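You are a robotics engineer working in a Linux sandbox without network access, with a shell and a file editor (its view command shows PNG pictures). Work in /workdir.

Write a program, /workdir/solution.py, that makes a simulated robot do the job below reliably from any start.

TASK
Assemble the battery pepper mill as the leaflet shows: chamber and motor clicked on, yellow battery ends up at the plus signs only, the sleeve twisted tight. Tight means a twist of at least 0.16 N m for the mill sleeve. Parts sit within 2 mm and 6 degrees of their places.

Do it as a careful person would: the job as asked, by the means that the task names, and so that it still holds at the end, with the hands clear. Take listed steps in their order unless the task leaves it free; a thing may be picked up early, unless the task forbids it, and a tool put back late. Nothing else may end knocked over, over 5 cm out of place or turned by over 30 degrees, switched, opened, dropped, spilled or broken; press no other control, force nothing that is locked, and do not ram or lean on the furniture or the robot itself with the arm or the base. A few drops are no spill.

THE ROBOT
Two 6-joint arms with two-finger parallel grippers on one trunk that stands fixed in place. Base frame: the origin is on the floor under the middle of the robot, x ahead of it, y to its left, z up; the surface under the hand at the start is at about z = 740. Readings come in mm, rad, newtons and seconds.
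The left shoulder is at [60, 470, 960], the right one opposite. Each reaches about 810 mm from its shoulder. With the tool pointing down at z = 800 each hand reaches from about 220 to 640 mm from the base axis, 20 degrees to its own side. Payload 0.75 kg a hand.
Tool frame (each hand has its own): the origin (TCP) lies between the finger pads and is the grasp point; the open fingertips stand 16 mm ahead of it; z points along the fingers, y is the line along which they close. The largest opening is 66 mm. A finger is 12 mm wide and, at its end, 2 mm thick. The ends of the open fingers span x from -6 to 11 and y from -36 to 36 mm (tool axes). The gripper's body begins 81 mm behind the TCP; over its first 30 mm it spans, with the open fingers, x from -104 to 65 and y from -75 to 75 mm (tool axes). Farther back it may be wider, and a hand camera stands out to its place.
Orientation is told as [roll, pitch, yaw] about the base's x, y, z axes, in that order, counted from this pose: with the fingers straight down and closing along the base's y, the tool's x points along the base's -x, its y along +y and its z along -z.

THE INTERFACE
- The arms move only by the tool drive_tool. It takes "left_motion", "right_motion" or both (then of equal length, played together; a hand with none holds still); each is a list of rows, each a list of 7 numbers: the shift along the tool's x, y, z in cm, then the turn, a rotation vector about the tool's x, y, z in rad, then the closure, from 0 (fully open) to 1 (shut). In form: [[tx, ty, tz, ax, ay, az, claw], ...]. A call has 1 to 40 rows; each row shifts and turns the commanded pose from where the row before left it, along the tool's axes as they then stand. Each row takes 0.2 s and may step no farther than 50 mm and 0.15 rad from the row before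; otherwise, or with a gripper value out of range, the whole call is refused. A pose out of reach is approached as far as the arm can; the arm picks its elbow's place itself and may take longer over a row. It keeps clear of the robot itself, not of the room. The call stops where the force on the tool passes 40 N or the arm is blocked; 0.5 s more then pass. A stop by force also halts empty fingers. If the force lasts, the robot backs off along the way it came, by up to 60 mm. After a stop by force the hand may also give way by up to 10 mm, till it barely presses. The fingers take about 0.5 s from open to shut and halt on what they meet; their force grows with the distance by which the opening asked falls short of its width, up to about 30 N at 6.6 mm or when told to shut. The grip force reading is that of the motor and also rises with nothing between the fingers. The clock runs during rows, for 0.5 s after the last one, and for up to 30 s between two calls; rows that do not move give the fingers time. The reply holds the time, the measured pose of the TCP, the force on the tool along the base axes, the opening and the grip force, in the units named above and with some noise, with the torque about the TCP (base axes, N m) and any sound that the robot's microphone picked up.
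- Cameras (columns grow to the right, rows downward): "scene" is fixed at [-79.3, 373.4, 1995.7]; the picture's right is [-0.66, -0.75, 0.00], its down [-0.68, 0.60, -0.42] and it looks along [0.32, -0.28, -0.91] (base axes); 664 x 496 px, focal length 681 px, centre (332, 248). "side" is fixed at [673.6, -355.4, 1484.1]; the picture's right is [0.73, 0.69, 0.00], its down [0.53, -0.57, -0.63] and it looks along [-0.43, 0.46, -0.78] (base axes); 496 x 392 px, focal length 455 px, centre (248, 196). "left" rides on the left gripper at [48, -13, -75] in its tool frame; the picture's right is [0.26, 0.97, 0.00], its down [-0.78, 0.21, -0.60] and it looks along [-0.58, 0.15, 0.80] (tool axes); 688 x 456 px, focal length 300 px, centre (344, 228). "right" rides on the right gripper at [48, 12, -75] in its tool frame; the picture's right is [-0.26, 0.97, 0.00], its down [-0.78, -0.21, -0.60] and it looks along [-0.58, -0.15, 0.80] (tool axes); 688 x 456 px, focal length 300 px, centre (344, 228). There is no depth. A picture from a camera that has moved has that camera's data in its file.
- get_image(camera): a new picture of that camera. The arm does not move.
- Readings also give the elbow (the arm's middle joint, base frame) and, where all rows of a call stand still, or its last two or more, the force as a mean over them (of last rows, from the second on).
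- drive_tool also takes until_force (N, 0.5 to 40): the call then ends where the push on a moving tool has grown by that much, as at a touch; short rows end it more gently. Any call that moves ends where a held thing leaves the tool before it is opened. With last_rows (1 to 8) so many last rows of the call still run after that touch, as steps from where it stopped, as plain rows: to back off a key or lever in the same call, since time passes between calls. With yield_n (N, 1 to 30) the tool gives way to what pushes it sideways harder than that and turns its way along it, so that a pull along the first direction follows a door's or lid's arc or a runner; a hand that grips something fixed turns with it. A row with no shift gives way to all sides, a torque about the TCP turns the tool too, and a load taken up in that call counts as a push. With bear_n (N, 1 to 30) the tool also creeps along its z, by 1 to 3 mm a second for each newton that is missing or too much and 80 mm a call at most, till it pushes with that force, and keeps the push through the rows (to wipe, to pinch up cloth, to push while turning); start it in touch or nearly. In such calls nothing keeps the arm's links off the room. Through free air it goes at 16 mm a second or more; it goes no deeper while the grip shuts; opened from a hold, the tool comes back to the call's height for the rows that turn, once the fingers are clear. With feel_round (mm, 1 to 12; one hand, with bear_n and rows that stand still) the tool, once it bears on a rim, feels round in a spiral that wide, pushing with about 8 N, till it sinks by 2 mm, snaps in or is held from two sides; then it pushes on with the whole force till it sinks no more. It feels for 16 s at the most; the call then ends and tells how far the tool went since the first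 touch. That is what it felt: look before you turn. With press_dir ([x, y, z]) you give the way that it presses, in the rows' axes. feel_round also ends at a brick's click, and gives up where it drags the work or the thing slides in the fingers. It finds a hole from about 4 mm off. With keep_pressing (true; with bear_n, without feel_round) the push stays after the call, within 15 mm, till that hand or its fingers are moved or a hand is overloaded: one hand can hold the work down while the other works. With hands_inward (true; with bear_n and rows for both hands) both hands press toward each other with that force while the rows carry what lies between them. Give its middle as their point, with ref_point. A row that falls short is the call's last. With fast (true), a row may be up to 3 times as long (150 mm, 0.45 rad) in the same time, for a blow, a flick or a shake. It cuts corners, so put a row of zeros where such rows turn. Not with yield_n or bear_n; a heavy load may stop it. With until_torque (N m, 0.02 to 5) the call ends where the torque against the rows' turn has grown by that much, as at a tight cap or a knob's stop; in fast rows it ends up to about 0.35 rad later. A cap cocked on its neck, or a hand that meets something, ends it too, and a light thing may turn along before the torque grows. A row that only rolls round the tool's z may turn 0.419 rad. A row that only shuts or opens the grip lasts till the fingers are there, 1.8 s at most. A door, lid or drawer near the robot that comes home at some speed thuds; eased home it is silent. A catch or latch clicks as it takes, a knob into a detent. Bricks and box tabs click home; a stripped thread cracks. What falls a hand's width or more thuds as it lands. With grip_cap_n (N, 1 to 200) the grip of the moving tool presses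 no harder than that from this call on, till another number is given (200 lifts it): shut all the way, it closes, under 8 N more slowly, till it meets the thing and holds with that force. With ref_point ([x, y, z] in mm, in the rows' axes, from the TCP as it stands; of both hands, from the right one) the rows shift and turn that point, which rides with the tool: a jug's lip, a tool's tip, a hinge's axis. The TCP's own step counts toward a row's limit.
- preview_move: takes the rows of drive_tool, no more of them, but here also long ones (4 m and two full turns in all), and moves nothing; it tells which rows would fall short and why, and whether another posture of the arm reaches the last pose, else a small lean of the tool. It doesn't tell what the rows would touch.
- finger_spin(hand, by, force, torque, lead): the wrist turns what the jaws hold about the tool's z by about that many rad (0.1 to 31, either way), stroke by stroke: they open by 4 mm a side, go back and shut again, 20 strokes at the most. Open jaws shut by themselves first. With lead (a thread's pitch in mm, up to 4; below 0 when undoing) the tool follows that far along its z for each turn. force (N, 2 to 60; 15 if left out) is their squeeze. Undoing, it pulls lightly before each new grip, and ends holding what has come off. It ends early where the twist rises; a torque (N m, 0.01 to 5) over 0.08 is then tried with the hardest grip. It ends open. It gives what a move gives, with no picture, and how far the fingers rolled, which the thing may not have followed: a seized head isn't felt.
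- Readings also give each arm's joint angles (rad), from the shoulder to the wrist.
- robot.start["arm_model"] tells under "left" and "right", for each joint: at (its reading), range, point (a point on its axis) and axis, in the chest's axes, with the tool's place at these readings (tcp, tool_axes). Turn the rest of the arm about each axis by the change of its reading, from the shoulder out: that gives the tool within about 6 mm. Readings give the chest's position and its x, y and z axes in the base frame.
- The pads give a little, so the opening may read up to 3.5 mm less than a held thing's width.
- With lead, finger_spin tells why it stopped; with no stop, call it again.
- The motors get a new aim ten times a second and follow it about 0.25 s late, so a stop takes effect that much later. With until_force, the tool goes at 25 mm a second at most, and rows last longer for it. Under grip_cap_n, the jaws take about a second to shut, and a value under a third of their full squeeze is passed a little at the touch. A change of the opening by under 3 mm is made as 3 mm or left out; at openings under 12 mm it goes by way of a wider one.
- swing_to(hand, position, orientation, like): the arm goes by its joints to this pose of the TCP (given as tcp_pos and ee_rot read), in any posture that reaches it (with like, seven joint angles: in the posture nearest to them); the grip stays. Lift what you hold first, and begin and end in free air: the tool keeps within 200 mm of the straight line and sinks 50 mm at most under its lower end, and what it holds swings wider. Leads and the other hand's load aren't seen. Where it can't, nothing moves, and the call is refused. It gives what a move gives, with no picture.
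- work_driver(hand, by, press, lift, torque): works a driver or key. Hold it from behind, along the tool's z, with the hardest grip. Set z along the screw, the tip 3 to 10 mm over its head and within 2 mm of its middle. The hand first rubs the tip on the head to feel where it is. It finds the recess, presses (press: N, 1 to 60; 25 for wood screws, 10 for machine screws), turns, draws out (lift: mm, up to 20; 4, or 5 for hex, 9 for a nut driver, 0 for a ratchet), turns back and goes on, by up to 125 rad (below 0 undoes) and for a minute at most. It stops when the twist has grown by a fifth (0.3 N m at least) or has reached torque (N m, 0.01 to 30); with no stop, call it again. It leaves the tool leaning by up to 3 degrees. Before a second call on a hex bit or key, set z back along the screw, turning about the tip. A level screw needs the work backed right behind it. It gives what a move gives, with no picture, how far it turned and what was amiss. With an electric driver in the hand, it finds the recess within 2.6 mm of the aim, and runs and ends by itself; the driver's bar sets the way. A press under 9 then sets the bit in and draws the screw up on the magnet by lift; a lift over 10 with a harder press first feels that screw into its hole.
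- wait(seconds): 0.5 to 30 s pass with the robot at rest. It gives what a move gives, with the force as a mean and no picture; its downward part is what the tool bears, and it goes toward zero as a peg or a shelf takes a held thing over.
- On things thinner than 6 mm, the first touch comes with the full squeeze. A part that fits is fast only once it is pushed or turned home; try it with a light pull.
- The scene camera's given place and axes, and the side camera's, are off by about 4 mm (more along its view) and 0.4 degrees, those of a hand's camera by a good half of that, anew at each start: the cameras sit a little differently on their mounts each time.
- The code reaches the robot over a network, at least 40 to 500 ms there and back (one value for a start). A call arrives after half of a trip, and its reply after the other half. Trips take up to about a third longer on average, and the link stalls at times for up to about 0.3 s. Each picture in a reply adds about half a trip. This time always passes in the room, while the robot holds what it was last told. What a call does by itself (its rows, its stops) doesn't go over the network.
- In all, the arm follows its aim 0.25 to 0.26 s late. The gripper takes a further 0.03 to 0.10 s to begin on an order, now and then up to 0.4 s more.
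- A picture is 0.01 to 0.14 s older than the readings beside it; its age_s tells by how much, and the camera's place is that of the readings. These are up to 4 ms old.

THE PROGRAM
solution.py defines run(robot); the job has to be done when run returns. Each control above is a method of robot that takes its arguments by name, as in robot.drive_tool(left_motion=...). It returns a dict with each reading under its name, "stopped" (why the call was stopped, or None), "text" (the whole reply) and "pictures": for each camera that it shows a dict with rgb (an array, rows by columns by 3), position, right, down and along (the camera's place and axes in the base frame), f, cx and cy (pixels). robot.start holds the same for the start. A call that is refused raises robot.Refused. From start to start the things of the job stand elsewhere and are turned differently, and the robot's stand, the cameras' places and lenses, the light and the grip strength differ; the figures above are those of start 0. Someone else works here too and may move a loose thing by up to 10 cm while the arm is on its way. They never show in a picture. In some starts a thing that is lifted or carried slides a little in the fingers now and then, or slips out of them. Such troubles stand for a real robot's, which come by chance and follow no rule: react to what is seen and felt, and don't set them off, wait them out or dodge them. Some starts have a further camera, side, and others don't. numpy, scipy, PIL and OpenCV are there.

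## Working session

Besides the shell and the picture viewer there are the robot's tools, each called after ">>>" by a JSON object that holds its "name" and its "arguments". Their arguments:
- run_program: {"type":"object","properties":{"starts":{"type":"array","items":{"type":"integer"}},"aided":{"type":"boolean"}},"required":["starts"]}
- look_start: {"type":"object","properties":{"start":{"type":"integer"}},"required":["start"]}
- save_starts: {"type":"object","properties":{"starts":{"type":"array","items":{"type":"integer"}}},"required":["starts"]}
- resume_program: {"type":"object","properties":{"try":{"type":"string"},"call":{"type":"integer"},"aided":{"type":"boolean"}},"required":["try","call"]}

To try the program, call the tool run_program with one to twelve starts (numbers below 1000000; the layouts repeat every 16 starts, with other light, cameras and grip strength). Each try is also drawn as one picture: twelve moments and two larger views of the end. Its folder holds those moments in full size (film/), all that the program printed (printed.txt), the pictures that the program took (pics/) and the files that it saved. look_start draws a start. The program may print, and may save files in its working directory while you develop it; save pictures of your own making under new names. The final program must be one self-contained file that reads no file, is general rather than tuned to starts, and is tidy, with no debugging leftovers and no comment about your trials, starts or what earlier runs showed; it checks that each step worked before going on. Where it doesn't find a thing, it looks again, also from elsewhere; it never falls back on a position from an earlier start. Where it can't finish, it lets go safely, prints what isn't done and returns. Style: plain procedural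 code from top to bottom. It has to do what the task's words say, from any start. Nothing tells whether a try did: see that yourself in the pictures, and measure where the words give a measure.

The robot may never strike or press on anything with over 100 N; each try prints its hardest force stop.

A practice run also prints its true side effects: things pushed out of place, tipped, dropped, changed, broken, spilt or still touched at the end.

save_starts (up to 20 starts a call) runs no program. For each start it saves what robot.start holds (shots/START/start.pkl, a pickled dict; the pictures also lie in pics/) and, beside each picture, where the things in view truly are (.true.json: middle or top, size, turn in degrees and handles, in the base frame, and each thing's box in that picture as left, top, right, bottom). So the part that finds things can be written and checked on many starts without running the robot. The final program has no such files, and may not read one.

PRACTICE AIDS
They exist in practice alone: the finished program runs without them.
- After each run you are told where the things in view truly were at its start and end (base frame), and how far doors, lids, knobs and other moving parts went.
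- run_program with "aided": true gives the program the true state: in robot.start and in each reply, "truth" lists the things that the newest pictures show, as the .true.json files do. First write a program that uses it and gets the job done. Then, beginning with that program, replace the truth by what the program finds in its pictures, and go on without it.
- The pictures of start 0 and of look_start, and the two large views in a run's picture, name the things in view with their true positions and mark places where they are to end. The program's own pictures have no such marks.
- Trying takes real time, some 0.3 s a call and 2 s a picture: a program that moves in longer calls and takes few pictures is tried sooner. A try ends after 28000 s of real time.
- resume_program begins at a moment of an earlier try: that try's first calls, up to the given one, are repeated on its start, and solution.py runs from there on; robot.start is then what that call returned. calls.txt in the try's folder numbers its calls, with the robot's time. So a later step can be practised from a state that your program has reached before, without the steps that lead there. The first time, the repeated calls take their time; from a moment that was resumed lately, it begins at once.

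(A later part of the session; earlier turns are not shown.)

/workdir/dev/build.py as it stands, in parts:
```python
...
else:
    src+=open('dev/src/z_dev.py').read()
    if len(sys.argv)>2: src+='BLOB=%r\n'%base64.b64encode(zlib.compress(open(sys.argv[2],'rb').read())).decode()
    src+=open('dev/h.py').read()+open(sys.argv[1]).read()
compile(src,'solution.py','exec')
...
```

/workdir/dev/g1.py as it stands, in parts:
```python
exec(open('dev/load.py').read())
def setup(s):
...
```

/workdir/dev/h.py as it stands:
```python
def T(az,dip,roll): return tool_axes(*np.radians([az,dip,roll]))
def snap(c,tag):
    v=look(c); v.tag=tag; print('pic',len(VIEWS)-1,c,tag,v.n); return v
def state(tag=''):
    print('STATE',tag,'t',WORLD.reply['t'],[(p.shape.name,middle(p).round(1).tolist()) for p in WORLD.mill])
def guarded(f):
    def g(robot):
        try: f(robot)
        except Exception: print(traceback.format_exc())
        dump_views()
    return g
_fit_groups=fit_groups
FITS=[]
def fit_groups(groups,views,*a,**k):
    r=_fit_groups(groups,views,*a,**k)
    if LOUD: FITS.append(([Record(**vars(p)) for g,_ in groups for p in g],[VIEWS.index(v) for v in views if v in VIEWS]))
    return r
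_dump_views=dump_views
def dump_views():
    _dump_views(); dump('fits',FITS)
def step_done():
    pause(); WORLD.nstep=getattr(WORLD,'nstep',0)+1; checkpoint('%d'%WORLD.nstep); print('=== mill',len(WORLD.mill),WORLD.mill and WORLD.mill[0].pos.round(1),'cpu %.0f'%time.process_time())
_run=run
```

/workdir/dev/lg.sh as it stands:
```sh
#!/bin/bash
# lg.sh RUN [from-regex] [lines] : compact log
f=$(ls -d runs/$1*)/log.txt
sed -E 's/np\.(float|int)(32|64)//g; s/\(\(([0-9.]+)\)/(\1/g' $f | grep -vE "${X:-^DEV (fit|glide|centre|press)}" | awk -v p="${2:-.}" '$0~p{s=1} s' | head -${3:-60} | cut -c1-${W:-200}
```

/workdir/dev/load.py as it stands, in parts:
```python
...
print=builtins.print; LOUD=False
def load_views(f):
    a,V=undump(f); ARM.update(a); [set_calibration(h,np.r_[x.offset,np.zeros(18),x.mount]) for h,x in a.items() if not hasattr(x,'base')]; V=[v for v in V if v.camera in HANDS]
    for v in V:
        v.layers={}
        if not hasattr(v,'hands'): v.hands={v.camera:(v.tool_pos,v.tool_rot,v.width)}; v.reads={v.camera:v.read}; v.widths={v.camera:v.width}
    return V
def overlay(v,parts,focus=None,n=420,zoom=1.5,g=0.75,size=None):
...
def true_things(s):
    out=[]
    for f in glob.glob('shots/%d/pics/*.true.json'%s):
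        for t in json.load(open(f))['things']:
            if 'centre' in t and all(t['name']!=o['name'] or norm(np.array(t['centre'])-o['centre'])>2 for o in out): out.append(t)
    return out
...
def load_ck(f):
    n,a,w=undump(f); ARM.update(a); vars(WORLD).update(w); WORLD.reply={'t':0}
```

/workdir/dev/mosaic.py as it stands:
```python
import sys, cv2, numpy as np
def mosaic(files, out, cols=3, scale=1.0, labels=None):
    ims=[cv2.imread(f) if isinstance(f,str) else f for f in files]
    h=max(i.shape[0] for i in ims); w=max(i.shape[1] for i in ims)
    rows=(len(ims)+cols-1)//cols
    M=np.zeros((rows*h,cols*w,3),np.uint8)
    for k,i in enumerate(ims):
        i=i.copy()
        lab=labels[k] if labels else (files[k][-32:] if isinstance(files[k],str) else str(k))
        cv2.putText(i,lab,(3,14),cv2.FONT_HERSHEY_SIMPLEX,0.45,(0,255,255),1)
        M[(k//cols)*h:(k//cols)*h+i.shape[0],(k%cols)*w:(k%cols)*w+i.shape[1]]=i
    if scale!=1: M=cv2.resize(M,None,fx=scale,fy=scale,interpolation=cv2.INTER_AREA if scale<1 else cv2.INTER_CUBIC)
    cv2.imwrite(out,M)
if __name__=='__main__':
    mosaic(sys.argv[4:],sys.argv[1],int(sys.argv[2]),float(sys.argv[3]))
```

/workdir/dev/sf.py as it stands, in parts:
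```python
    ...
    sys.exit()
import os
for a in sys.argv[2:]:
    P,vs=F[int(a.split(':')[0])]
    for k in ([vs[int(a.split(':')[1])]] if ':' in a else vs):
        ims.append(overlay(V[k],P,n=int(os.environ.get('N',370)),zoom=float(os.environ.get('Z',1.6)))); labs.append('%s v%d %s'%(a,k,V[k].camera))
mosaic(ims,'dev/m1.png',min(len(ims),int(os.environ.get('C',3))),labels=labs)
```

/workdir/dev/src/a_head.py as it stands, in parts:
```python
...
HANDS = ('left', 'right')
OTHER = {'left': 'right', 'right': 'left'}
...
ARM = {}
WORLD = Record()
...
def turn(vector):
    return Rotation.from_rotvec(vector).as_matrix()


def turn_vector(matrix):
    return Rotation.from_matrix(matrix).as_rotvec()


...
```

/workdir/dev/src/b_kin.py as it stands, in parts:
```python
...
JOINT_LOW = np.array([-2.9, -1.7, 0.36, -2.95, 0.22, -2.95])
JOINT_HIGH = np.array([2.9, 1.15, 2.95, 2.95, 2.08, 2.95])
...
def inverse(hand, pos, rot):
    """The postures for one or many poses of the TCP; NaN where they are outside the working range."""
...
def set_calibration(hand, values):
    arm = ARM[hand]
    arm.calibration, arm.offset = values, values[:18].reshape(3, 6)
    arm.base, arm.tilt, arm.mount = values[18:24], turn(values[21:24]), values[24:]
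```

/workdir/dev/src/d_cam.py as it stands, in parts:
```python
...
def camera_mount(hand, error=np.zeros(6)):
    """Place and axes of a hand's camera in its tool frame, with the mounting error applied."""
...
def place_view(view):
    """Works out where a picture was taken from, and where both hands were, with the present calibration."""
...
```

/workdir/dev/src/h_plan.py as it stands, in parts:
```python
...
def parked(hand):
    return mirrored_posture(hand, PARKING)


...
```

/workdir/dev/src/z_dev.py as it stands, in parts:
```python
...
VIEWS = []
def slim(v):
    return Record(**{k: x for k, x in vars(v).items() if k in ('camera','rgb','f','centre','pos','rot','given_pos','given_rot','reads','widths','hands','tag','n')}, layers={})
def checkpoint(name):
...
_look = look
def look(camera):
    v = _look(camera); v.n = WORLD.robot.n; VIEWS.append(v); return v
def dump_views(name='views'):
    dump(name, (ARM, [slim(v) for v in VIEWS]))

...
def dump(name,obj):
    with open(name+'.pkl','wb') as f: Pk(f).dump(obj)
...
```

View /workdir/dev/m1.png

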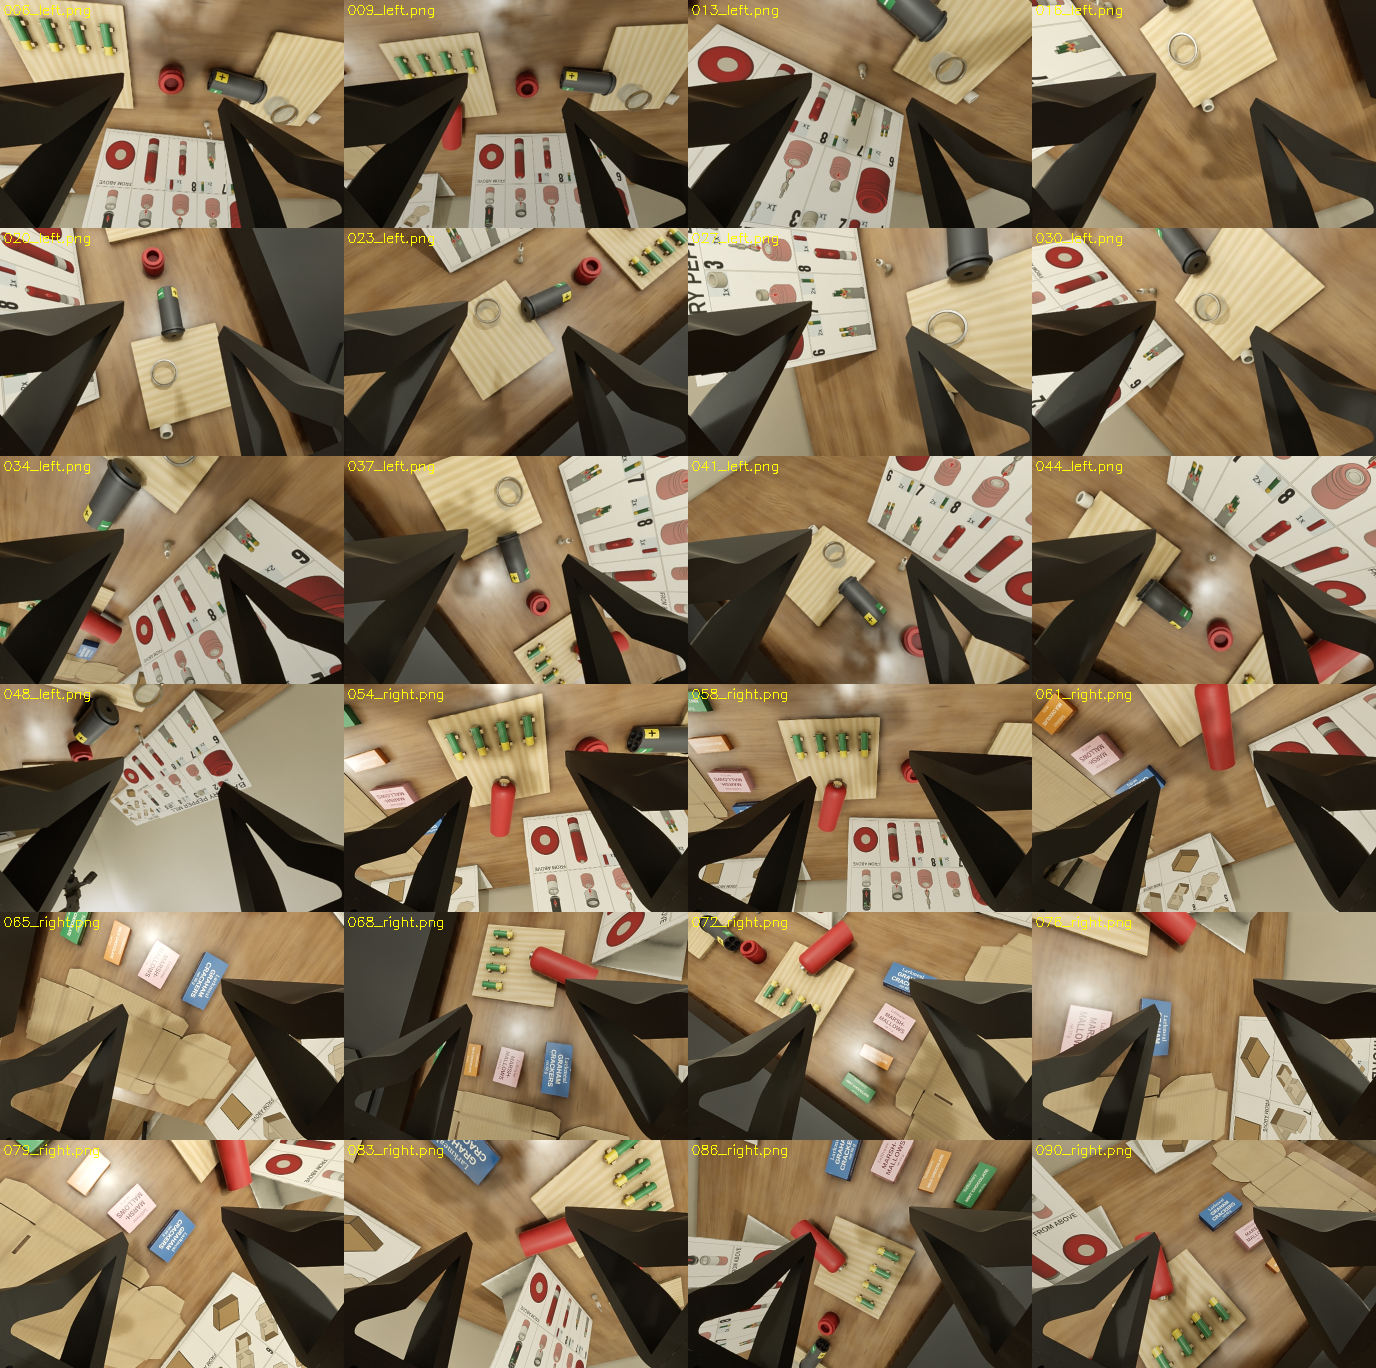

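```bash
cd /workdir; python3 - <<'E'
import re
p='dev/src/z_dev.py'; s=open(p).read()
s=s.replace("if k in ('camera','rgb','f',","if k in ('camera','f',")
s=s.replace("v = _look(camera); v.n = WORLD.robot.n; VIEWS.append(v); return v",
"v = _look(camera); v.n = WORLD.robot.n; v.index = len(VIEWS); VIEWS.append(slim(v)); return v")
s=s.replace("dump(name, (ARM, [slim(v) for v in VIEWS]))","dump(name, (ARM, VIEWS))")
open(p,'w').write(s)
p='dev/h.py'; s=open(p).read()
s=s.replace("[VIEWS.index(v) for v in views if v in VIEWS]","[v.index for v in views]")
s=s.replace("'cpu %.0f'%time.process_time())","'cpu %.0f'%time.process_time(),'MB',__import__('resource').getrusage(0).ru_maxrss//1024); dump_views()")
open(p,'w').write(s)
p='dev/load.py'; s=open(p).read()
s=s.replace("""        v.layers={}
        if not hasattr(v,'hands')""","""        v.layers={}
        if not hasattr(v,'rgb'): v.__class__=Lazy; v.file=pic_file(os.path.dirname(f),v); place_view(v)
        if not hasattr(v,'hands')""")
s=s.replace("def load_views(f):","""import os
class Lazy(Record):
    @property
    def rgb(self):
        if '_rgb' not in vars(self): self._rgb=np.ascontiguousarray(cv2.imread(self.file)[...,::-1])
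        return self._rgb
def pic_file(run,v):
    return '%s/pics/%03d_%s.png'%(run,v.n+1,v.camera)
def views_from_pics(run,first=0,last=1e9):
    V=[]
    for f in sorted(glob.glob(run+'/pics/*.png'),key=lambda f:int(os.path.basename(f).split('_')[0])):
        n,h=os.path.basename(f)[:-4].split('_'); n=int(n)
        if h not in HANDS or not first<n<=last: continue
        d=json.load(open(f[:-4]+'.json')); R=turn(turn_vector(np.array([d['right'],d['down'],d['along']]).T)); P=np.array(d['position'])
        place,axes=camera_mount(h); rot=R@axes.T; cal=ARM[h].calibration; set_calibration(h,np.zeros(30)); lo,hi=JOINT_LOW.copy(),JOINT_HIGH.copy(); JOINT_LOW[:]=-9; JOINT_HIGH[:]=9
        q=inverse(h,P-rot@place,rot); o=parked(OTHER[h]); JOINT_LOW[:]=lo; JOINT_HIGH[:]=hi; set_calibration(h,cal)
        v=Lazy(camera=h,file=f,f=d['f'],layers={},centre=np.array([d['cx'],d['cy']])-.5,given_pos=P,given_rot=R,reads={h:q,OTHER[h]:o},widths={h:66. for h in HANDS},n=n-1,index=len(V)); place_view(v); V.append(v)
    return V
def load_views(f):""")
open(p,'w').write(s)
E
cat runs/031_start118/pics/006_left.json; python3 - <<'E'
import sys; sys.path.insert(0,'dev')
exec(open('dev/load.py').read())
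load_ck('runs/031_start118/ck_1.pkl')
print([ARM[h].white for h in HANDS])
for s in WORLD.stands: print(s.corners.round())
V=views_from_pics('runs/031_start118',0,90); print(len(V))
E
```

```text
{"position": [240.8, 68.2, 1042.2], "right": [-0.0838, 0.9965, 0.0053], "down": [0.7993, 0.0639, 0.5976], "along": [0.5951, 0.0544, -0.8019], "f": 299.5, "cx": 344.0, "cy": 228.0, "age_s": 0.044}[array([210., 207., 191.]), array([212. , 206.5, 188. ])]
[[ 557.  344.  730.]
 [ 716.  331. 1005.]
 [ 869.  317.  730.]
 [ 521.  -79.  730.]
 [ 679.  -93. 1005.]
 [ 832. -106.  730.]]
[[ 296.  152.  730.]
 [ 568.  309. 1005.]
 [ 829.  460.  730.]
 [ 519. -234.  730.]
 [ 790.  -76. 1005.]
 [1052.   75.  730.]]
24
```

```bash
cd /workdir; python3 - <<'E'
import sys; sys.path.insert(0,'dev')
exec(open('dev/load.py').read())
for s in range(16):
    print(s,[(t['name'],t['centre'],t.get('size'),t.get('yaw'),t.get('tilt')) for t in true_things(s) if 'leaf' in t['name']])
print([t['name'] for t in true_things(6)])
import matplotlib
E
python3 - <<'E'
import sys; sys.path.insert(0,'/workdir/dev')
import os; os.chdir('/workdir')
exec(open('dev/load.py').read())
ims=[]
for r in (113,114,116,117,118,119):
    load_ck('runs/031_start%d/ck_1.pkl'%r)
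    im=np.full((500,400,3),255,np.uint8)
    f=lambda p:(int((p[0]-100)*.45),int(250-p[1]*.35))
    for p in WORLD.landmarks:
        h=(p[2]-740)/270
        cv2.circle(im,f(p),1,(200,200,200) if p[2]<780 else (int(255*(1-h)),0,int(255*h)),-1)
    for s in WORLD.stands:
        c=s.corners
        for a,b in ((0,1),(1,2),(3,4),(4,5),(0,3),(1,4),(2,5)): cv2.line(im,f(c[a]),f(c[b]),(0,160,0),1)
    ims.append(im)
mosaic(ims,'dev/m1.png',3)
E
```

```text
0 [('leaflet', [635.0, 142.0, 873.0], [420.0, 193.0, 265.0], -87.0, 0)]
1 [('leaflet', [753.0, 146.0, 873.0], [420.0, 193.0, 265.0], -89.0, 0)]
2 [('leaflet', [669.0, 91.0, 873.0], [420.0, 193.0, 265.0], -92.0, 0)]
3 [('leaflet', [715.0, 160.0, 873.0], [420.0, 193.0, 265.0], -90.0, 0)]
4 []
5 [('leaflet', [741.0, 50.0, 873.0], [420.0, 193.0, 265.0], -89.0, 0)]
6 [('leaflet', [643.0, 116.0, 873.0], [420.0, 193.0, 265.0], -96.0, 0)]
7 [('leaflet', [685.0, -67.0, 873.0], [420.0, 193.0, 265.0], -90.0, 0)]
8 [('leaflet', [698.0, 130.0, 873.0], [420.0, 193.0, 265.0], -87.0, 0)]
9 []
10 []
11 [('leaflet', [701.0, 109.0, 873.0], [420.0, 193.0, 265.0], -82.0, 0)]
12 [('leaflet', [679.0, 29.0, 873.0], [420.0, 193.0, 265.0], -87.0, 0)]
13 [('leaflet', [706.0, 62.0, 873.0], [420.0, 193.0, 265.0], -91.0, 0)]
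14 [('leaflet', [701.0, 29.0, 873.0], [420.0, 193.0, 265.0], -96.0, 0)]
15 []
['mill foot', 'burr ring', 'burr shaft', 'battery', 'battery', 'battery', 'battery', 'pepper chamber', 'motor unit', 'mill sleeve', 'grinder parts board', 'battery parts board', 'leaflet', 'marshmallow pack', 'milk chocolate', 'cracker pack']Traceback (most recent call last):
  File "<stdin>", line 6, in <module>
ModuleNotFoundError: No module named 'matplotlib'
```

View /workdir/dev/m1.png

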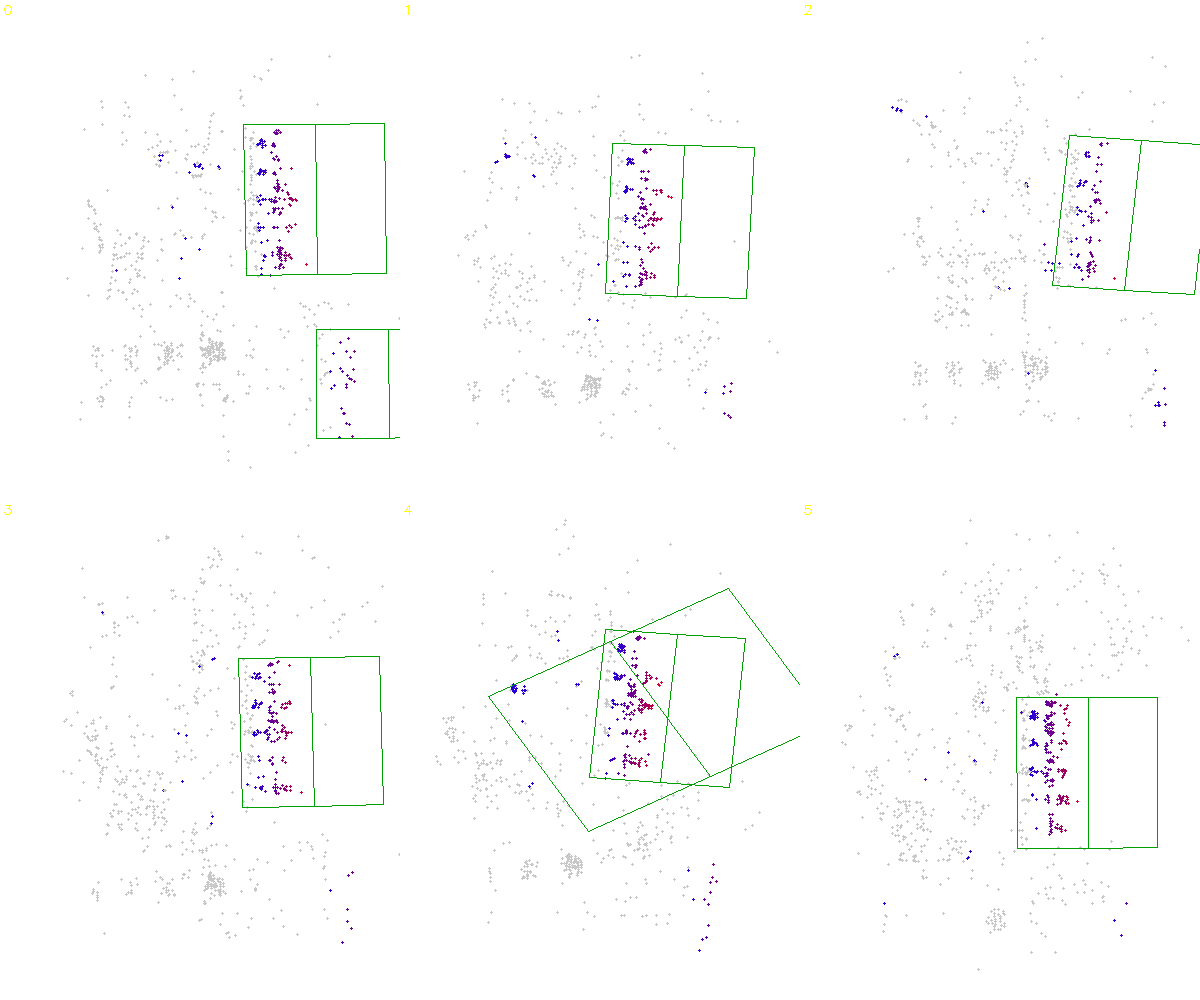

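```bash
cd /workdir; X='^DEV (glide|centre|press|cal|found)' dev/lg.sh 031_start114 'CHECKPOINT 1 ' 70 | grep -v "^DEV fit.*battery" | cut -c1-220
```

```text
CHECKPOINT 1 call 84 t 124.0
=== mill 0 [] cpu 41
DEV foot [396.  43. 741.] 0.08 [310.  50. 740.] 0.87
DEV fit [('foot', 0.61, 474)] [[-0.0, -0.4, 0.1, -0.9, -0.4, -0.0]] [ 0.9 -0.1]
DEV fit [('foot', 0.62, 474)] [[-0.1, -0.5, 0.7, 0.0, -0.1, -0.0]] [ 0.9 -0.1]
DEV fit [('foot', 0.33, 284)] [[-0.6, 2.1, -2.9, -1.9, -0.8, -0.0]] [ 0.1 -0.2]
DEV fit [('foot', 0.31, 286)] [[-0.7, 2.7, -1.8, -0.0, -0.1, 0.0]] [ 0.  -0.3]
DEV examine foot [(0.61, 474, 0), (0.62, 474, 0), (0.33, 284, 179), (0.31, 286, 180)] [-0.1 -0.5  0.1] [396.4  42.3 761.2]
DEV plan foot 0.97 left (15, 5) 136.8
DEV fit [('foot', 0.66, 682)] [[-0.0, 0.6, -0.1, 0.1, -0.1, 0.0]] [ 0.4  0.4  0.8 -0.5]
DEV fit [('foot', 0.76, 206)] [[-0.1, 0.1, -0.3, 0.1, 0.3, 0.0]] []
DEV closed foot 49.6 31.8
DEV fit [('foot', 0.63, 258)] [[0.2, -0.1, 0.5, 0.5, -0.3, 0.1]] []
DEV fit [('foot', 0.72, 258)] [[0.1, 0.1, -0.0, -0.4, 0.1, -0.1]] []
CHECKPOINT 2 call 132 t 176.3
=== mill 0 [] cpu 44
DEV foot [310.  50. 741.] 0.87 [310.  50. 740.] 0.87
DEV fit [('foot', 0.59, 496)] [[-0.2, 0.2, -0.2, 0.3, 0.2, 0.0]] [0.7 0.2]
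DEV fit [('foot', 0.59, 493)] [[-0.2, 0.1, 0.4, 0.1, 0.0, 0.0]] [0.7 0.3]
DEV fit [('foot', 0.5, 262)] [[-0.3, 0.1, -6.0, -0.0, -1.1, -0.0]] [ 0.2 -0.2]
DEV fit [('foot', 0.38, 266)] [[-0.6, -0.3, -3.6, 0.0, -0.1, 0.0]] [-0.5 -0.5]
DEV examine foot [(0.59, 496, 0), (0.59, 493, 0), (0.5, 262, 179), (0.38, 266, 180)] [-0.2  0.2 -0.2] [309.7  49.7 761. ]
CHECKPOINT 3 call 140 t 188.8
=== mill 1 [309.7  49.9 740.5] cpu 45
DEV fit [('burr ring', 0.76, 201)] [[0.4, -0.1, -0.7, -1.9, -0.2, 0.0]] [0.6 0.4]
DEV fit [('burr ring', 0.75, 201)] [[0.4, -0.1, -0.1, -0.0, 0.1, -0.0]] [0.6 0.4]
DEV fit [('burr ring', 0.78, 199)] [[0.4, -0.1, -0.5, -2.0, -0.0, 0.0]] [0.5 0.4]
DEV fit [('burr ring', 0.77, 199)] [[0.4, -0.1, 0.0, -0.0, 0.1, 0.0]] [0.6 0.4]
DEV examine burr ring [(0.76, 201, 179), (0.75, 201, 180), (0.78, 199, 1), (0.77, 199, 0)] [ 0.4 -0.1 -0.5] [452.3 392.7 748. ]
DEV plan burr ring 0.67 left (0, 11.5) 200.6
DEV fit [('burr ring', 0.8, 323)] [[-0.1, 0.0, 0.0, 0.2, -0.7, -0.0]] [ 0.4  0.3  0.1 -0.4]
DEV fit [('burr ring', 0.8, 123)] [[0.0, -0.0, 0.1, 0.3, -0.6, -0.0]] []
DEV closed burr ring 24.5 30.4
DEV fit [('burr ring', 0.73, 118)] [[-0.1, -0.0, -0.1, -0.3, -1.6, -0.0]] []
DEV fit [('burr ring', 0.69, 119)] [[0.1, -0.0, -0.1, 0.0, 0.3, 0.0]] []
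DEV fit [('burr ring', 0.66, 160), ('foot', 0.58, 413)] [[0.0, 0.0, -0.1, -0.3, -0.1, -0.0], [0.1, -0.1, 0.5, -0.3, -0.2, -0.0]] [0.  0.3]
DEV fit [('burr ring', 0.66, 160), ('foot', 0.5, 365)] [[-0.0, 0.0, 0.1, 0.0, 0.3, 0.0], [0.2, -0.0, -0.1, 0.0, -0.0, -0.0]] [0.2 0.2]
DEV height 9.6 entry 16 release 11 [-4.2  5.7  3.6]
DEV fit [('burr ring', 0.27, 145), ('foot', 0.18, 416)] [[0.2, -0.1, 2.7, -0.3, -0.0, -0.0], [-1.2, 2.7, 1.6, -0.4, -0.2, -0.0]] [0.2 0.2]
DEV fit [('burr ring', 0.23, 148), ('foot', 0.19, 415)] [[-0.0, 0.1, -0.5, -0.2, -0.1, -0.0], [-1.3, 2.7, 1.6, -0.3, -0.2, -0.0]] [0.2 0.2]
DEV fit [('burr ring', 0.16, 163), ('foot', 0.19, 406)] [[-0.1, -0.8, -2.3, 0.1, -0.1, 0.0], [-1.3, 2.7, 1.8, -0.3, -0.1, -0.0]] [0.2 0.2]
DEV fit [('burr ring', 0.08, 192), ('foot', 0.2, 393)] [[0.1, -0.2, 0.5, 0.1, 0.0, 0.0], [-1.3, 2.7, 1.9, -0.3, 0.0, -0.0]] [0.2 0.3]
254 s: the burr ring is not where it was taken to be
CHECKPOINT 4 call 201 t 257.2
=== mill 1 [310.   49.6 740.8] cpu 49
DEV fit [('sleeve', 0.59, 1104)] [[-0.2, 0.1, 0.0, 0.0, 0.0, 0.0]] [ 0.3 -0.2 -0.1  0.  -0.2  0.1  0.1 -0.2 -0.1 -0.   0.  -0.2  0.1 -0.1]
DEV fit [('motor', 0.53, 1305)] [[0.2, -0.1, -0.3, -0.1, -0.2, 0.0]] [-0.3  0.2 -0.  -0.1 -0.  -0.1 -0.2 -0.1  0.2 -0.1 -0.   0.2 -0.1 -0. ]
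DEV fit [('chamber', 0.67, 1213)] [[0.1, -0.0, 0.2, 0.0, 0.0, 0.0]] [ 0.1  0.3 -0.  -0.1 -0.2 -0.   0.2 -0.   0.  -0.  -0.1 -0.  -0.1 -0.1]
DEV fit [('burr shaft', 0.47, 510)] [[0.2, -0.3, -0.3, -0.1, 0.0, -0.0]] [ 0.  -0.1  0.1 -0.1 -0.2  0.  -0.  -0.1  0.1  0.1  0.   0.   0.  -0. ]
DEV fit [('foot', 0.3, 936)] [[-1.3, 5.3, 0.7, 0.4, -0.0, 0.0]] [ 0.  -0.  -0.   0.1  0.1  0.  -0.  -0.  -0.   0.   0.  -0.  -0.   0. ]
DEV fit [('foot', 0.66, 952)] [[-2.5, 2.1, 0.2, 0.7, 0.1, 0.0]] [-0.1  0.   0.1 -0.2  0.1  0.1 -0.   0.  -0.   0.1 -0.  -0.   0.  -0.1]
DEV fit [('burr ring', 0.16, 263)] [[2.7, 0.7, 0.0, -0.6, 4.3, 0.1]] [-0.  0.  0.  0. -0. -0. -0. -0. -0. -0.]
DEV fit [('burr ring', 0.18, 265)] [[0.5, 2.1, 0.4, -1.3, -0.7, 0.1]] [ 0.  0.  0. -0. -0. -0. -0. -0. -0. -0.]
DEV fit [('burr ring', 0.19, 269)] [[0.4, 2.6, 0.0, 0.8, -0.0, -0.1]] [-0.  0.  0. -0.  0. -0. -0.  0. -0. -0.]
DEV fit [('burr ring', 0.19, 257)] [[0.3, -2.1, -0.1, -0.6, -1.9, -0.0]] [-0.  0.  0. -0.  0. -0.  0.  0.  0.  0.]
DEV fit [('burr ring', 0.19, 259)] [[-0.1, -0.4, -0.3, -1.8, -0.3, -0.1]] [-0.  0.  0. -0.  0. -0.  0. -0. -0. -0.]
DEV fit [('burr ring', 0.19, 254)] [[0.1, -0.4, 0.3, -2.4, 0.2, -0.1]] [-0. -0.  0. -0.  0. -0. -0. -0.  0.  0.]
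DEV fit [('burr ring', 0.25, 315)] [[2.9, -0.5, -0.3, -0.2, 4.5, 0.0]] [ 0. -0. -0. -0. -0.  0. -0. -0.  0.  0. -0.  0.]
DEV fit [('burr ring', 0.26, 315)] [[0.0, -0.0, 0.0, -0.5, 1.0, 0.0]] [ 0.  0. -0. -0. -0.  0.  0. -0. -0.  0. -0. -0.]
DEV fit [('burr ring', 0.27, 320)] [[0.2, 0.1, 0.1, -0.1, 0.3, 0.0]] [ 0.  0. -0. -0.  0.  0.  0. -0. -0.  0. -0. -0.]
DEV fit [('burr ring', 0.34, 238)] [[2.9, 1.8, -2.6, -1.8, 7.7, -7.9]] [ 0.   0.  -0.  -0.  -0.   0.  -0.  -0.   0.1  0. ]
DEV fit [('burr ring', 0.35, 227)] [[-0.3, 0.2, -0.7, -0.1, 0.8, 0.2]] [-0.   0.  -0.  -0.  -0.   0.  -0.  -0.   0.1  0. ]
DEV fit [('burr ring', 0.36, 222)] [[-0.4, -0.4, -1.2, -1.8, 6.1, -9.4]] [ 0.1  0.  -0.  -0.  -0.   0.   0.   0.   0.   0. ]
DEV fit [('burr ring', 0.14, 287)] [[1.1, 0.2, 0.7, -1.7, 1.4, -0.1]] [ 0. -0. -0.  0.  0. -0.  0. -0.  0.  0.  0. -0.]
DEV fit [('burr ring', 0.15, 283)] [[0.2, -0.5, -0.1, 1.9, -0.8, 0.0]] [ 0.  0. -0.  0. -0.  0.  0.  0.  0.  0.  0. -0.]
DEV fit [('burr ring', 0.16, 290)] [[0.3, -0.9, -0.3, 4.7, -2.3, -0.1]] [ 0.  0. -0.  0.  0. -0.  0.  0.  0.  0. -0. -0.]
```

```bash
cd /workdir; X='^DEV (cal|found)' W=330 dev/lg.sh 031_start114 'closed burr ring' 14; grep -n "" runs/031_start114/calls.txt | sed -n 176,201p | cut -d: -f2 | tr '\n' ';'; python3 - <<'E'
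import sys; sys.path.insert(0,'dev')
exec(open('dev/load.py').read())
load_ck('runs/031_start114/ck_3.pkl')
V=views_from_pics('runs/031_start114',170,202); print([(v.n,v.camera) for v in V])
foot=WORLD.mill[0]
mosaic([overlay(v,[foot],n=330,zoom=2.2) for v in V[-6:]],'dev/m1.png',3,labels=['%d %s'%(v.n,v.camera) for v in V[-6:]])
E
```

```text
DEV closed burr ring 24.5 30.4
DEV fit [('burr ring', 0.73, 118)] [[-0.1, -0.0, -0.1, -0.3, -1.6, -0.0]] []
DEV fit [('burr ring', 0.69, 119)] [[0.1, -0.0, -0.1, 0.0, 0.3, 0.0]] []
DEV fit [('burr ring', 0.66, 160), ('foot', 0.58, 413)] [[0.0, 0.0, -0.1, -0.3, -0.1, -0.0], [0.1, -0.1, 0.5, -0.3, -0.2, -0.0]] [0.  0.3]
DEV glide 18.7(2.5,0.0|1) 17.6(1.1,0.0|2) 12.3(0.5,0.0|4) 7.0(0.8,0.0|3) 4.5(1.4,0.0|4) 1.6(0.6,0.0|3) -1.7(0.4,0.0|4)
DEV fit [('burr ring', 0.66, 160), ('foot', 0.5, 365)] [[-0.0, 0.0, 0.1, 0.0, 0.3, 0.0], [0.2, -0.0, -0.1, 0.0, -0.0, -0.0]] [0.2 0.2]
DEV glide 11.0(0.7,0.0|4) 6.0(2.2,0.0|4) 1.8(2.0,0.0|3) 0.7(1.7,0.0|2) -1.4(2.7,0.0|4)
DEV height 9.6 entry 16 release 11 [-4.2  5.7  3.6]
DEV fit [('burr ring', 0.27, 145), ('foot', 0.18, 416)] [[0.2, -0.1, 2.7, -0.3, -0.0, -0.0], [-1.2, 2.7, 1.6, -0.4, -0.2, -0.0]] [0.2 0.2]
DEV fit [('burr ring', 0.23, 148), ('foot', 0.19, 415)] [[-0.0, 0.1, -0.5, -0.2, -0.1, -0.0], [-1.3, 2.7, 1.6, -0.3, -0.2, -0.0]] [0.2 0.2]
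DEV fit [('burr ring', 0.16, 163), ('foot', 0.19, 406)] [[-0.1, -0.8, -2.3, 0.1, -0.1, 0.0], [-1.3, 2.7, 1.8, -0.3, -0.1, -0.0]] [0.2 0.2]
DEV fit [('burr ring', 0.08, 192), ('foot', 0.2, 393)] [[0.1, -0.2, 0.5, 0.1, 0.0, 0.0], [-1.3, 2.7, 1.9, -0.3, 0.0, -0.0]] [0.2 0.3]
254 s: the burr ring is not where it was taken to be
CHECKPOINT 4 call 201 t 257.2
176 239.0 s wait;177 239.0 s get_image;178 240.1 s wait;179 240.2 s get_image;180 241.1 s drive_tool;181 241.9 s drive_tool;182 242.6 s drive_tool;183 243.4 s drive_tool;184 244.2 s drive_tool;185 244.9 s drive_tool;186 246.0 s wait;187 246.0 s get_image;188 246.1 s get_image;189 247.1 s drive_tool;190 247.8 s drive_tool;191 248.6 s drive_tool;192 249.4 s drive_tool;193 250.3 s drive_tool;194 251.4 s wait;195 252.6 s drive_tool;196 253.6 s wait;197 253.7 s get_image;198 253.8 s get_image;199 255.1 s wait;200 256.2 s wait;201 257.2 s wait;[(171, 'left'), (176, 'left'), (195, 'left'), (199, 'left')]
```

View /workdir/dev/m1.png

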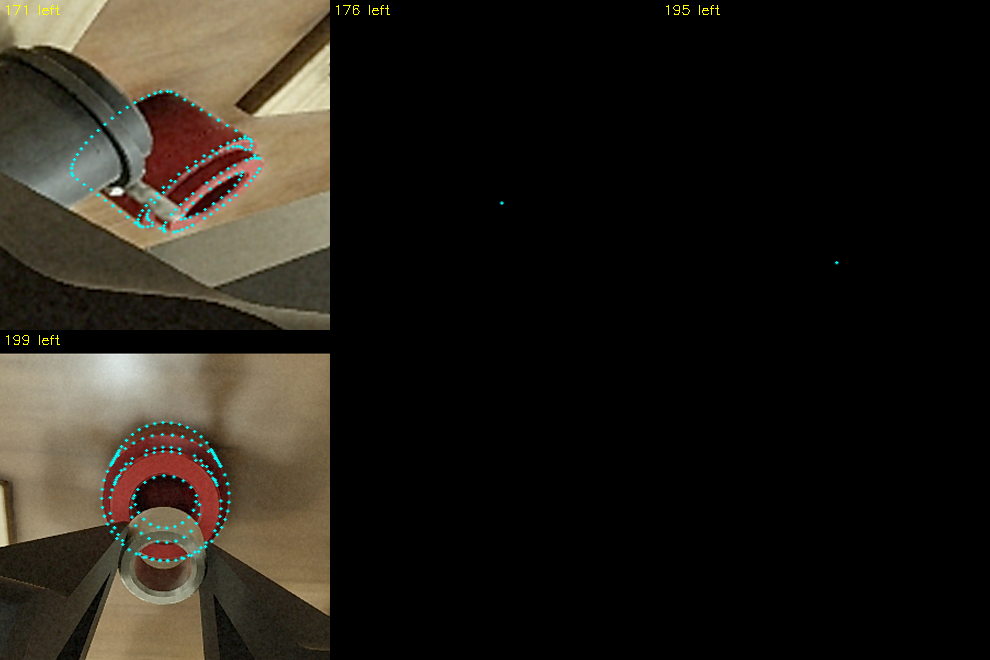

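```bash
cd /workdir; python3 - <<'E'
p='dev/load.py'; s=open(p).read()
s=s.replace("""    return '%s/pics/%03d_%s.png'%(run,v.n+1,v.camera)
""","""    return pic_list(run)[v.index]
import functools
@functools.lru_cache(None)
def pic_list(run):
    return [f for f in sorted(glob.glob(run+'/pics/*.png'),key=lambda f:int(os.path.basename(f).split('_')[0])) if '/000_' not in f]
""")
s=s.replace("""    for f in sorted(glob.glob(run+'/pics/*.png'),key=lambda f:int(os.path.basename(f).split('_')[0])):
        n,h=os.path.basename(f)[:-4].split('_'); n=int(n)
""","""    calls=[int(l.split()[0]) for l in open(run+'/calls.txt') if 'get_image' in l]
    for f,n in zip(pic_list(run),calls):
        h=f[:-4].split('_')[-1]
""").replace("n=n-1,index","n=n,index")
open(p,'w').write(s)
E
python3 - <<'E'
import sys; sys.path.insert(0,'dev')
exec(open('dev/load.py').read())
load_ck('runs/031_start114/ck_3.pkl')
V=views_from_pics('runs/031_start114',170,202); print([(v.n,v.camera) for v in V])
foot=WORLD.mill[0]
mosaic([overlay(v,[foot],n=330,zoom=2.2) for v in V[-6:]],'dev/m1.png',3,labels=['%d %s'%(v.n,v.camera) for v in V[-6:]])
E
```

```text
[(174, 'left'), (177, 'right'), (179, 'left'), (187, 'right'), (188, 'left'), (197, 'right'), (198, 'left')]
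```

View /workdir/dev/m1.png

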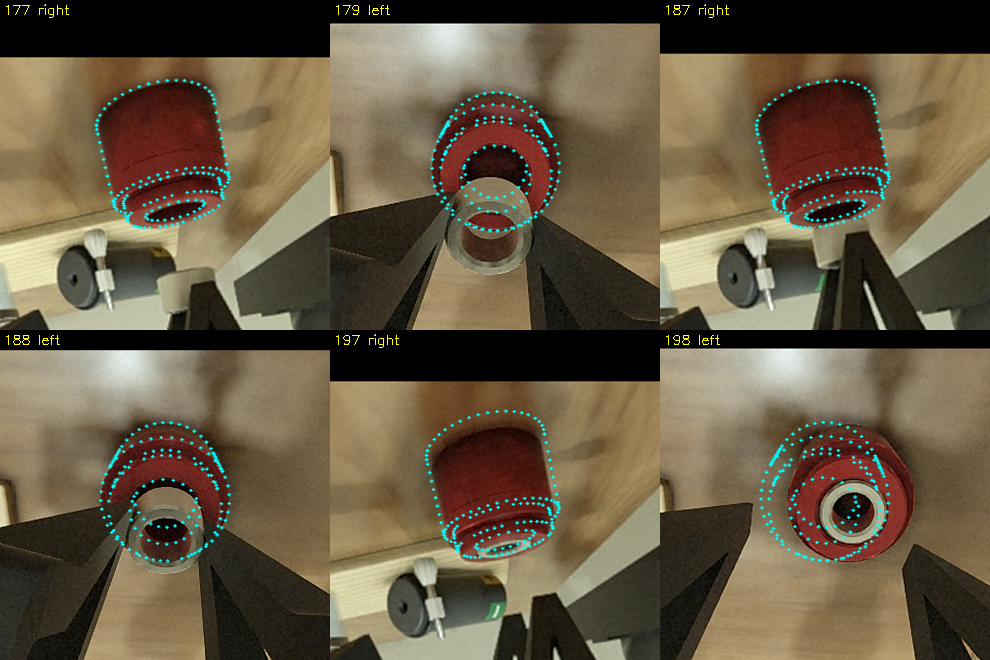

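```bash
cd /workdir; for r in 113 114 117 119; do echo == $r; grep -B1 "DEV height" runs/031_start$r/log.txt | grep glide | sed -E 's/,[0-9.]+\|-?[0-9]+\)/)/g; s/DEV glide//' | cut -c1-210 | head -11; done
```

```text
== 113
 12.6(1.4) 9.5(1.3) 5.1(2.5) 4.8(1.1) 2.1(0.6) 0.0(0.7)
 23.9(1.5) 18.4(1.0) 15.4(0.8) 10.8(1.1) 7.9(0.8) 6.3(0.8) 4.3(0.9) 2.1(0.9) -0.0(1.4)
 57.0(1.5) 50.1(1.3) 42.0(1.4) 33.8(0.4) 24.8(0.6) 16.7(0.8) 11.8(1.5) 8.3(1.2) 6.2(1.5) 4.1(0.1) 2.9(0.6) 2.8(0.3)
 21.5(0.8) 14.7(1.1) 11.1(1.5) 9.9(1.0)
 20.9(0.4) 15.0(0.4) 11.5(0.6) 10.0(0.5) 9.8(0.5)
 21.0(0.6) 16.3(0.5) 12.3(0.1) 10.1(0.1) 10.0(0.4)
 21.0(0.6) 16.8(0.6) 11.2(0.2) 10.2(0.2)
 21.2(1.2) 14.3(1.4) 10.4(0.6) 10.2(0.9)
 18.8(0.3) 13.6(0.4) 10.1(0.4) 9.9(0.2)
 21.0(0.9) 16.1(0.7) 12.5(0.9) 10.2(1.4)
 21.1(0.1) 15.9(0.2) 11.9(0.1) 10.3(0.3) 10.1(0.4) 10.0(1.5)
== 114
 11.0(0.7) 6.0(2.2) 1.8(2.0) 0.7(1.7) -1.4(2.7)
== 117
 12.1(0.1) 9.3(0.7) 6.8(0.6) 3.7(1.4) 2.4(1.1) 1.3(0.5) -0.7(0.8)
 24.0(1.1) 17.3(1.2) 12.3(0.6) 9.4(0.3) 6.2(0.4) 4.2(1.0) 2.2(0.6) 0.2(0.9)
 59.0(0.8) 50.1(0.9) 42.3(0.8) 34.9(0.7) 26.2(0.5) 20.2(0.9) 15.1(0.1) 10.0(1.0) 7.8(1.1) 4.7(0.8) 3.6(0.9) 3.4(0.8)
 20.5(0.7) 16.5(1.3) 11.2(1.0) 9.0(0.2) 7.4(0.1) 4.7(0.2) 4.2(0.3) 3.8(1.7) 3.8(1.8) 3.6(1.3)
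 16.3(0.4) 11.9(0.0) 8.0(0.8) 8.8(1.4) 6.7(0.5) 4.2(0.4) 0.7(1.5) 0.2(0.9)
 14.8(2.2) 6.3(0.4) 4.4(0.8) 3.7(0.8) 3.5(0.5) 2.3(0.6) 1.6(0.7) 1.4(0.6) -0.8(0.6)
 16.5(0.7) 13.4(0.5) 9.7(0.6) 6.5(1.0) 7.1(1.0) 4.5(0.2) 3.0(0.3) 2.5(0.7) -0.6(0.6)
 16.3(0.3) 13.8(0.8) 12.7(0.8) 7.2(0.3) 5.6(0.2) 4.6(0.2) 1.9(0.2) -1.0(0.7)
== 119
 13.4(0.5) 10.6(0.9) 7.9(0.9) 6.0(0.9) 4.3(0.3) 2.7(0.6) 1.7(0.5) 0.0(0.6)
 23.8(0.3) 17.7(0.5) 13.3(0.8) 10.2(0.4) 7.9(0.5) 5.3(0.6) 3.4(1.0) 2.7(0.4) 0.5(0.4) 0.4(0.3)
 57.7(1.7) 50.8(0.2) 43.5(0.3) 35.1(0.1) 27.3(1.0) 20.0(0.5) 14.8(0.9) 11.3(1.2) 8.0(1.5) 5.0(2.0) 3.6(0.9) 3.6(0.2) 3.9(0.4)
 20.3(0.8) 14.6(1.3) 10.0(1.1) 8.1(0.8) 6.0(0.3) 4.5(0.5) 4.2(0.6) 4.2(0.6)
 16.9(0.6) 12.3(0.9) 9.1(1.9) 6.6(0.5) 4.0(0.6) 2.2(0.5) -0.9(0.6)
 16.3(1.2) 13.3(0.4) 9.2(0.6) 7.2(0.3) 4.8(0.2) 1.9(1.0) -1.5(1.1)
 14.9(0.1) 8.4(0.4) 4.6(0.4) 4.2(0.4)
 16.1(0.8) 10.6(0.5) 7.4(0.2) 4.2(0.2) 4.3(0.6) 4.4(1.3) 4.5(1.8)
 15.2(0.4) 9.8(0.7) 6.8(0.4) 5.0(0.5) 4.1(0.5) 4.0(0.4)
 11.9(1.0) 5.9(1.3) 3.1(1.0) 3.3(0.5) 3.5(0.6)
 16.5(0.4) 11.9(0.4) 8.0(0.8) 5.3(1.0) 2.7(0.9) 2.8(0.7)
```

```bash
cd /workdir; X='^DEV (fit|glide|centre|press|cal|found)' dev/lg.sh 031_start113 'CHECKPOINT 5 ' 60 | grep -v "^===" | cut -c1-170
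```

```text
CHECKPOINT 5 call 200 t 265.8
DEV examine burr ring [(0.62, 188, 0), (0.62, 188, 0), (0.63, 195, 179), (0.63, 195, 180)] [-0.  -0.2  0.6] [334.4 256.  748.3]
DEV plan burr ring 0.67 left (0, 11.5) 279.2
DEV closed burr ring 24.5 29.1
DEV height 11.0 entry 16 release 11 [ 0.9 -1.1  3.6]
DEV off seat burr ring [ 0.2 -0.1 -0.1] 0.4 0.7 112 
CHECKPOINT 6 call 265 t 333.7
DEV examine burr shaft [(0.41, 278, 0), (0.39, 276, 0), (0.12, 255, 174), (0.11, 255, 180)] [-1.1  0.1  1.2] [586.9 234.  770.3]
DEV plan burr shaft 0.97 left (15, 11) 353.3
DEV closed burr shaft 10.8 26.7
DEV height -0.0 entry 16 release 0 [-0.6  0.9  3.2]
DEV off seat burr shaft [-0.8  0.1  0. ] 0.3 0.48 174 
CHECKPOINT 7 call 333 t 413.7
DEV examine chamber [(0.49, 549, 0), (0.49, 550, 0), (0.39, 583, 178), (0.35, 581, 180)] [-1.1 -1.4  1.3] [522.4 423.9 773.3]
DEV plan chamber 1.0 left (0, 5) 432.4
DEV closed chamber 48.8 28.5
DEV height 0.8 entry 7 release 0 [-3.   6.5  4.7]
   #404 drive_tool {}: heard: snap
DEV eased 16 [ 0.2  0.6 -1.4] [-2.3  4.6  7.4]
DEV off seat chamber [ 0.5 -0.6  0.3] 0.6 0.61 463 heard: snap
CHECKPOINT 8 call 412 t 497.2
DEV examine motor [(0.37, 573, 92), (0.18, 598, 89)] [-0.6  0.1  1. ] [504.2 244.6 764. ]
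DEV plan motor 0.84 left (90, 4) 516.3
DEV closed motor 42.8 29.2
DEV height 7.9 entry 7 release 0 [-3.9  2.8  7. ]
575 s: the motor stops 8 mm over its place
CHECKPOINT 9 call 478 t 579.0
DEV plan motor 1.0 left (90, 4) 579.0
DEV height 7.8 entry 7 release 0 [-2.7 -0.3  4.2]
606 s: the motor stops 8 mm over its place
CHECKPOINT 10 call 507 t 610.2
DEV plan motor 0.99 left (90, 4) 610.2
DEV height 8.0 entry 7 release 0 [0.  0.4 4.5]
638 s: the motor stops 8 mm over its place
CHECKPOINT 11 call 537 t 642.6
DEV plan motor 0.95 left (92, 4) 642.6
DEV height 8.2 entry 7 release 0 [-2.9  1.9  2.3]
669 s: the motor stops 8 mm over its place
CHECKPOINT 12 call 566 t 673.8
DEV plan motor 0.93 left (93, 4) 673.8
DEV height 8.2 entry 7 release 0 [-2.9  2.   5.2]
700 s: the motor stops 8 mm over its place
CHECKPOINT 13 call 595 t 704.8
DEV plan motor 0.95 left (93, 4) 704.8
DEV height 7.9 entry 7 release 0 [-3.5  1.6  5.7]
743 s: the motor stops 8 mm over its place
CHECKPOINT 14 call 625 t 747.1
DEV plan motor 0.95 left (94, 4) 747.1
DEV height 8.2 entry 7 release 0 [-2.3  3.1  4.4]
773 s: the motor stops 8 mm over its place
```

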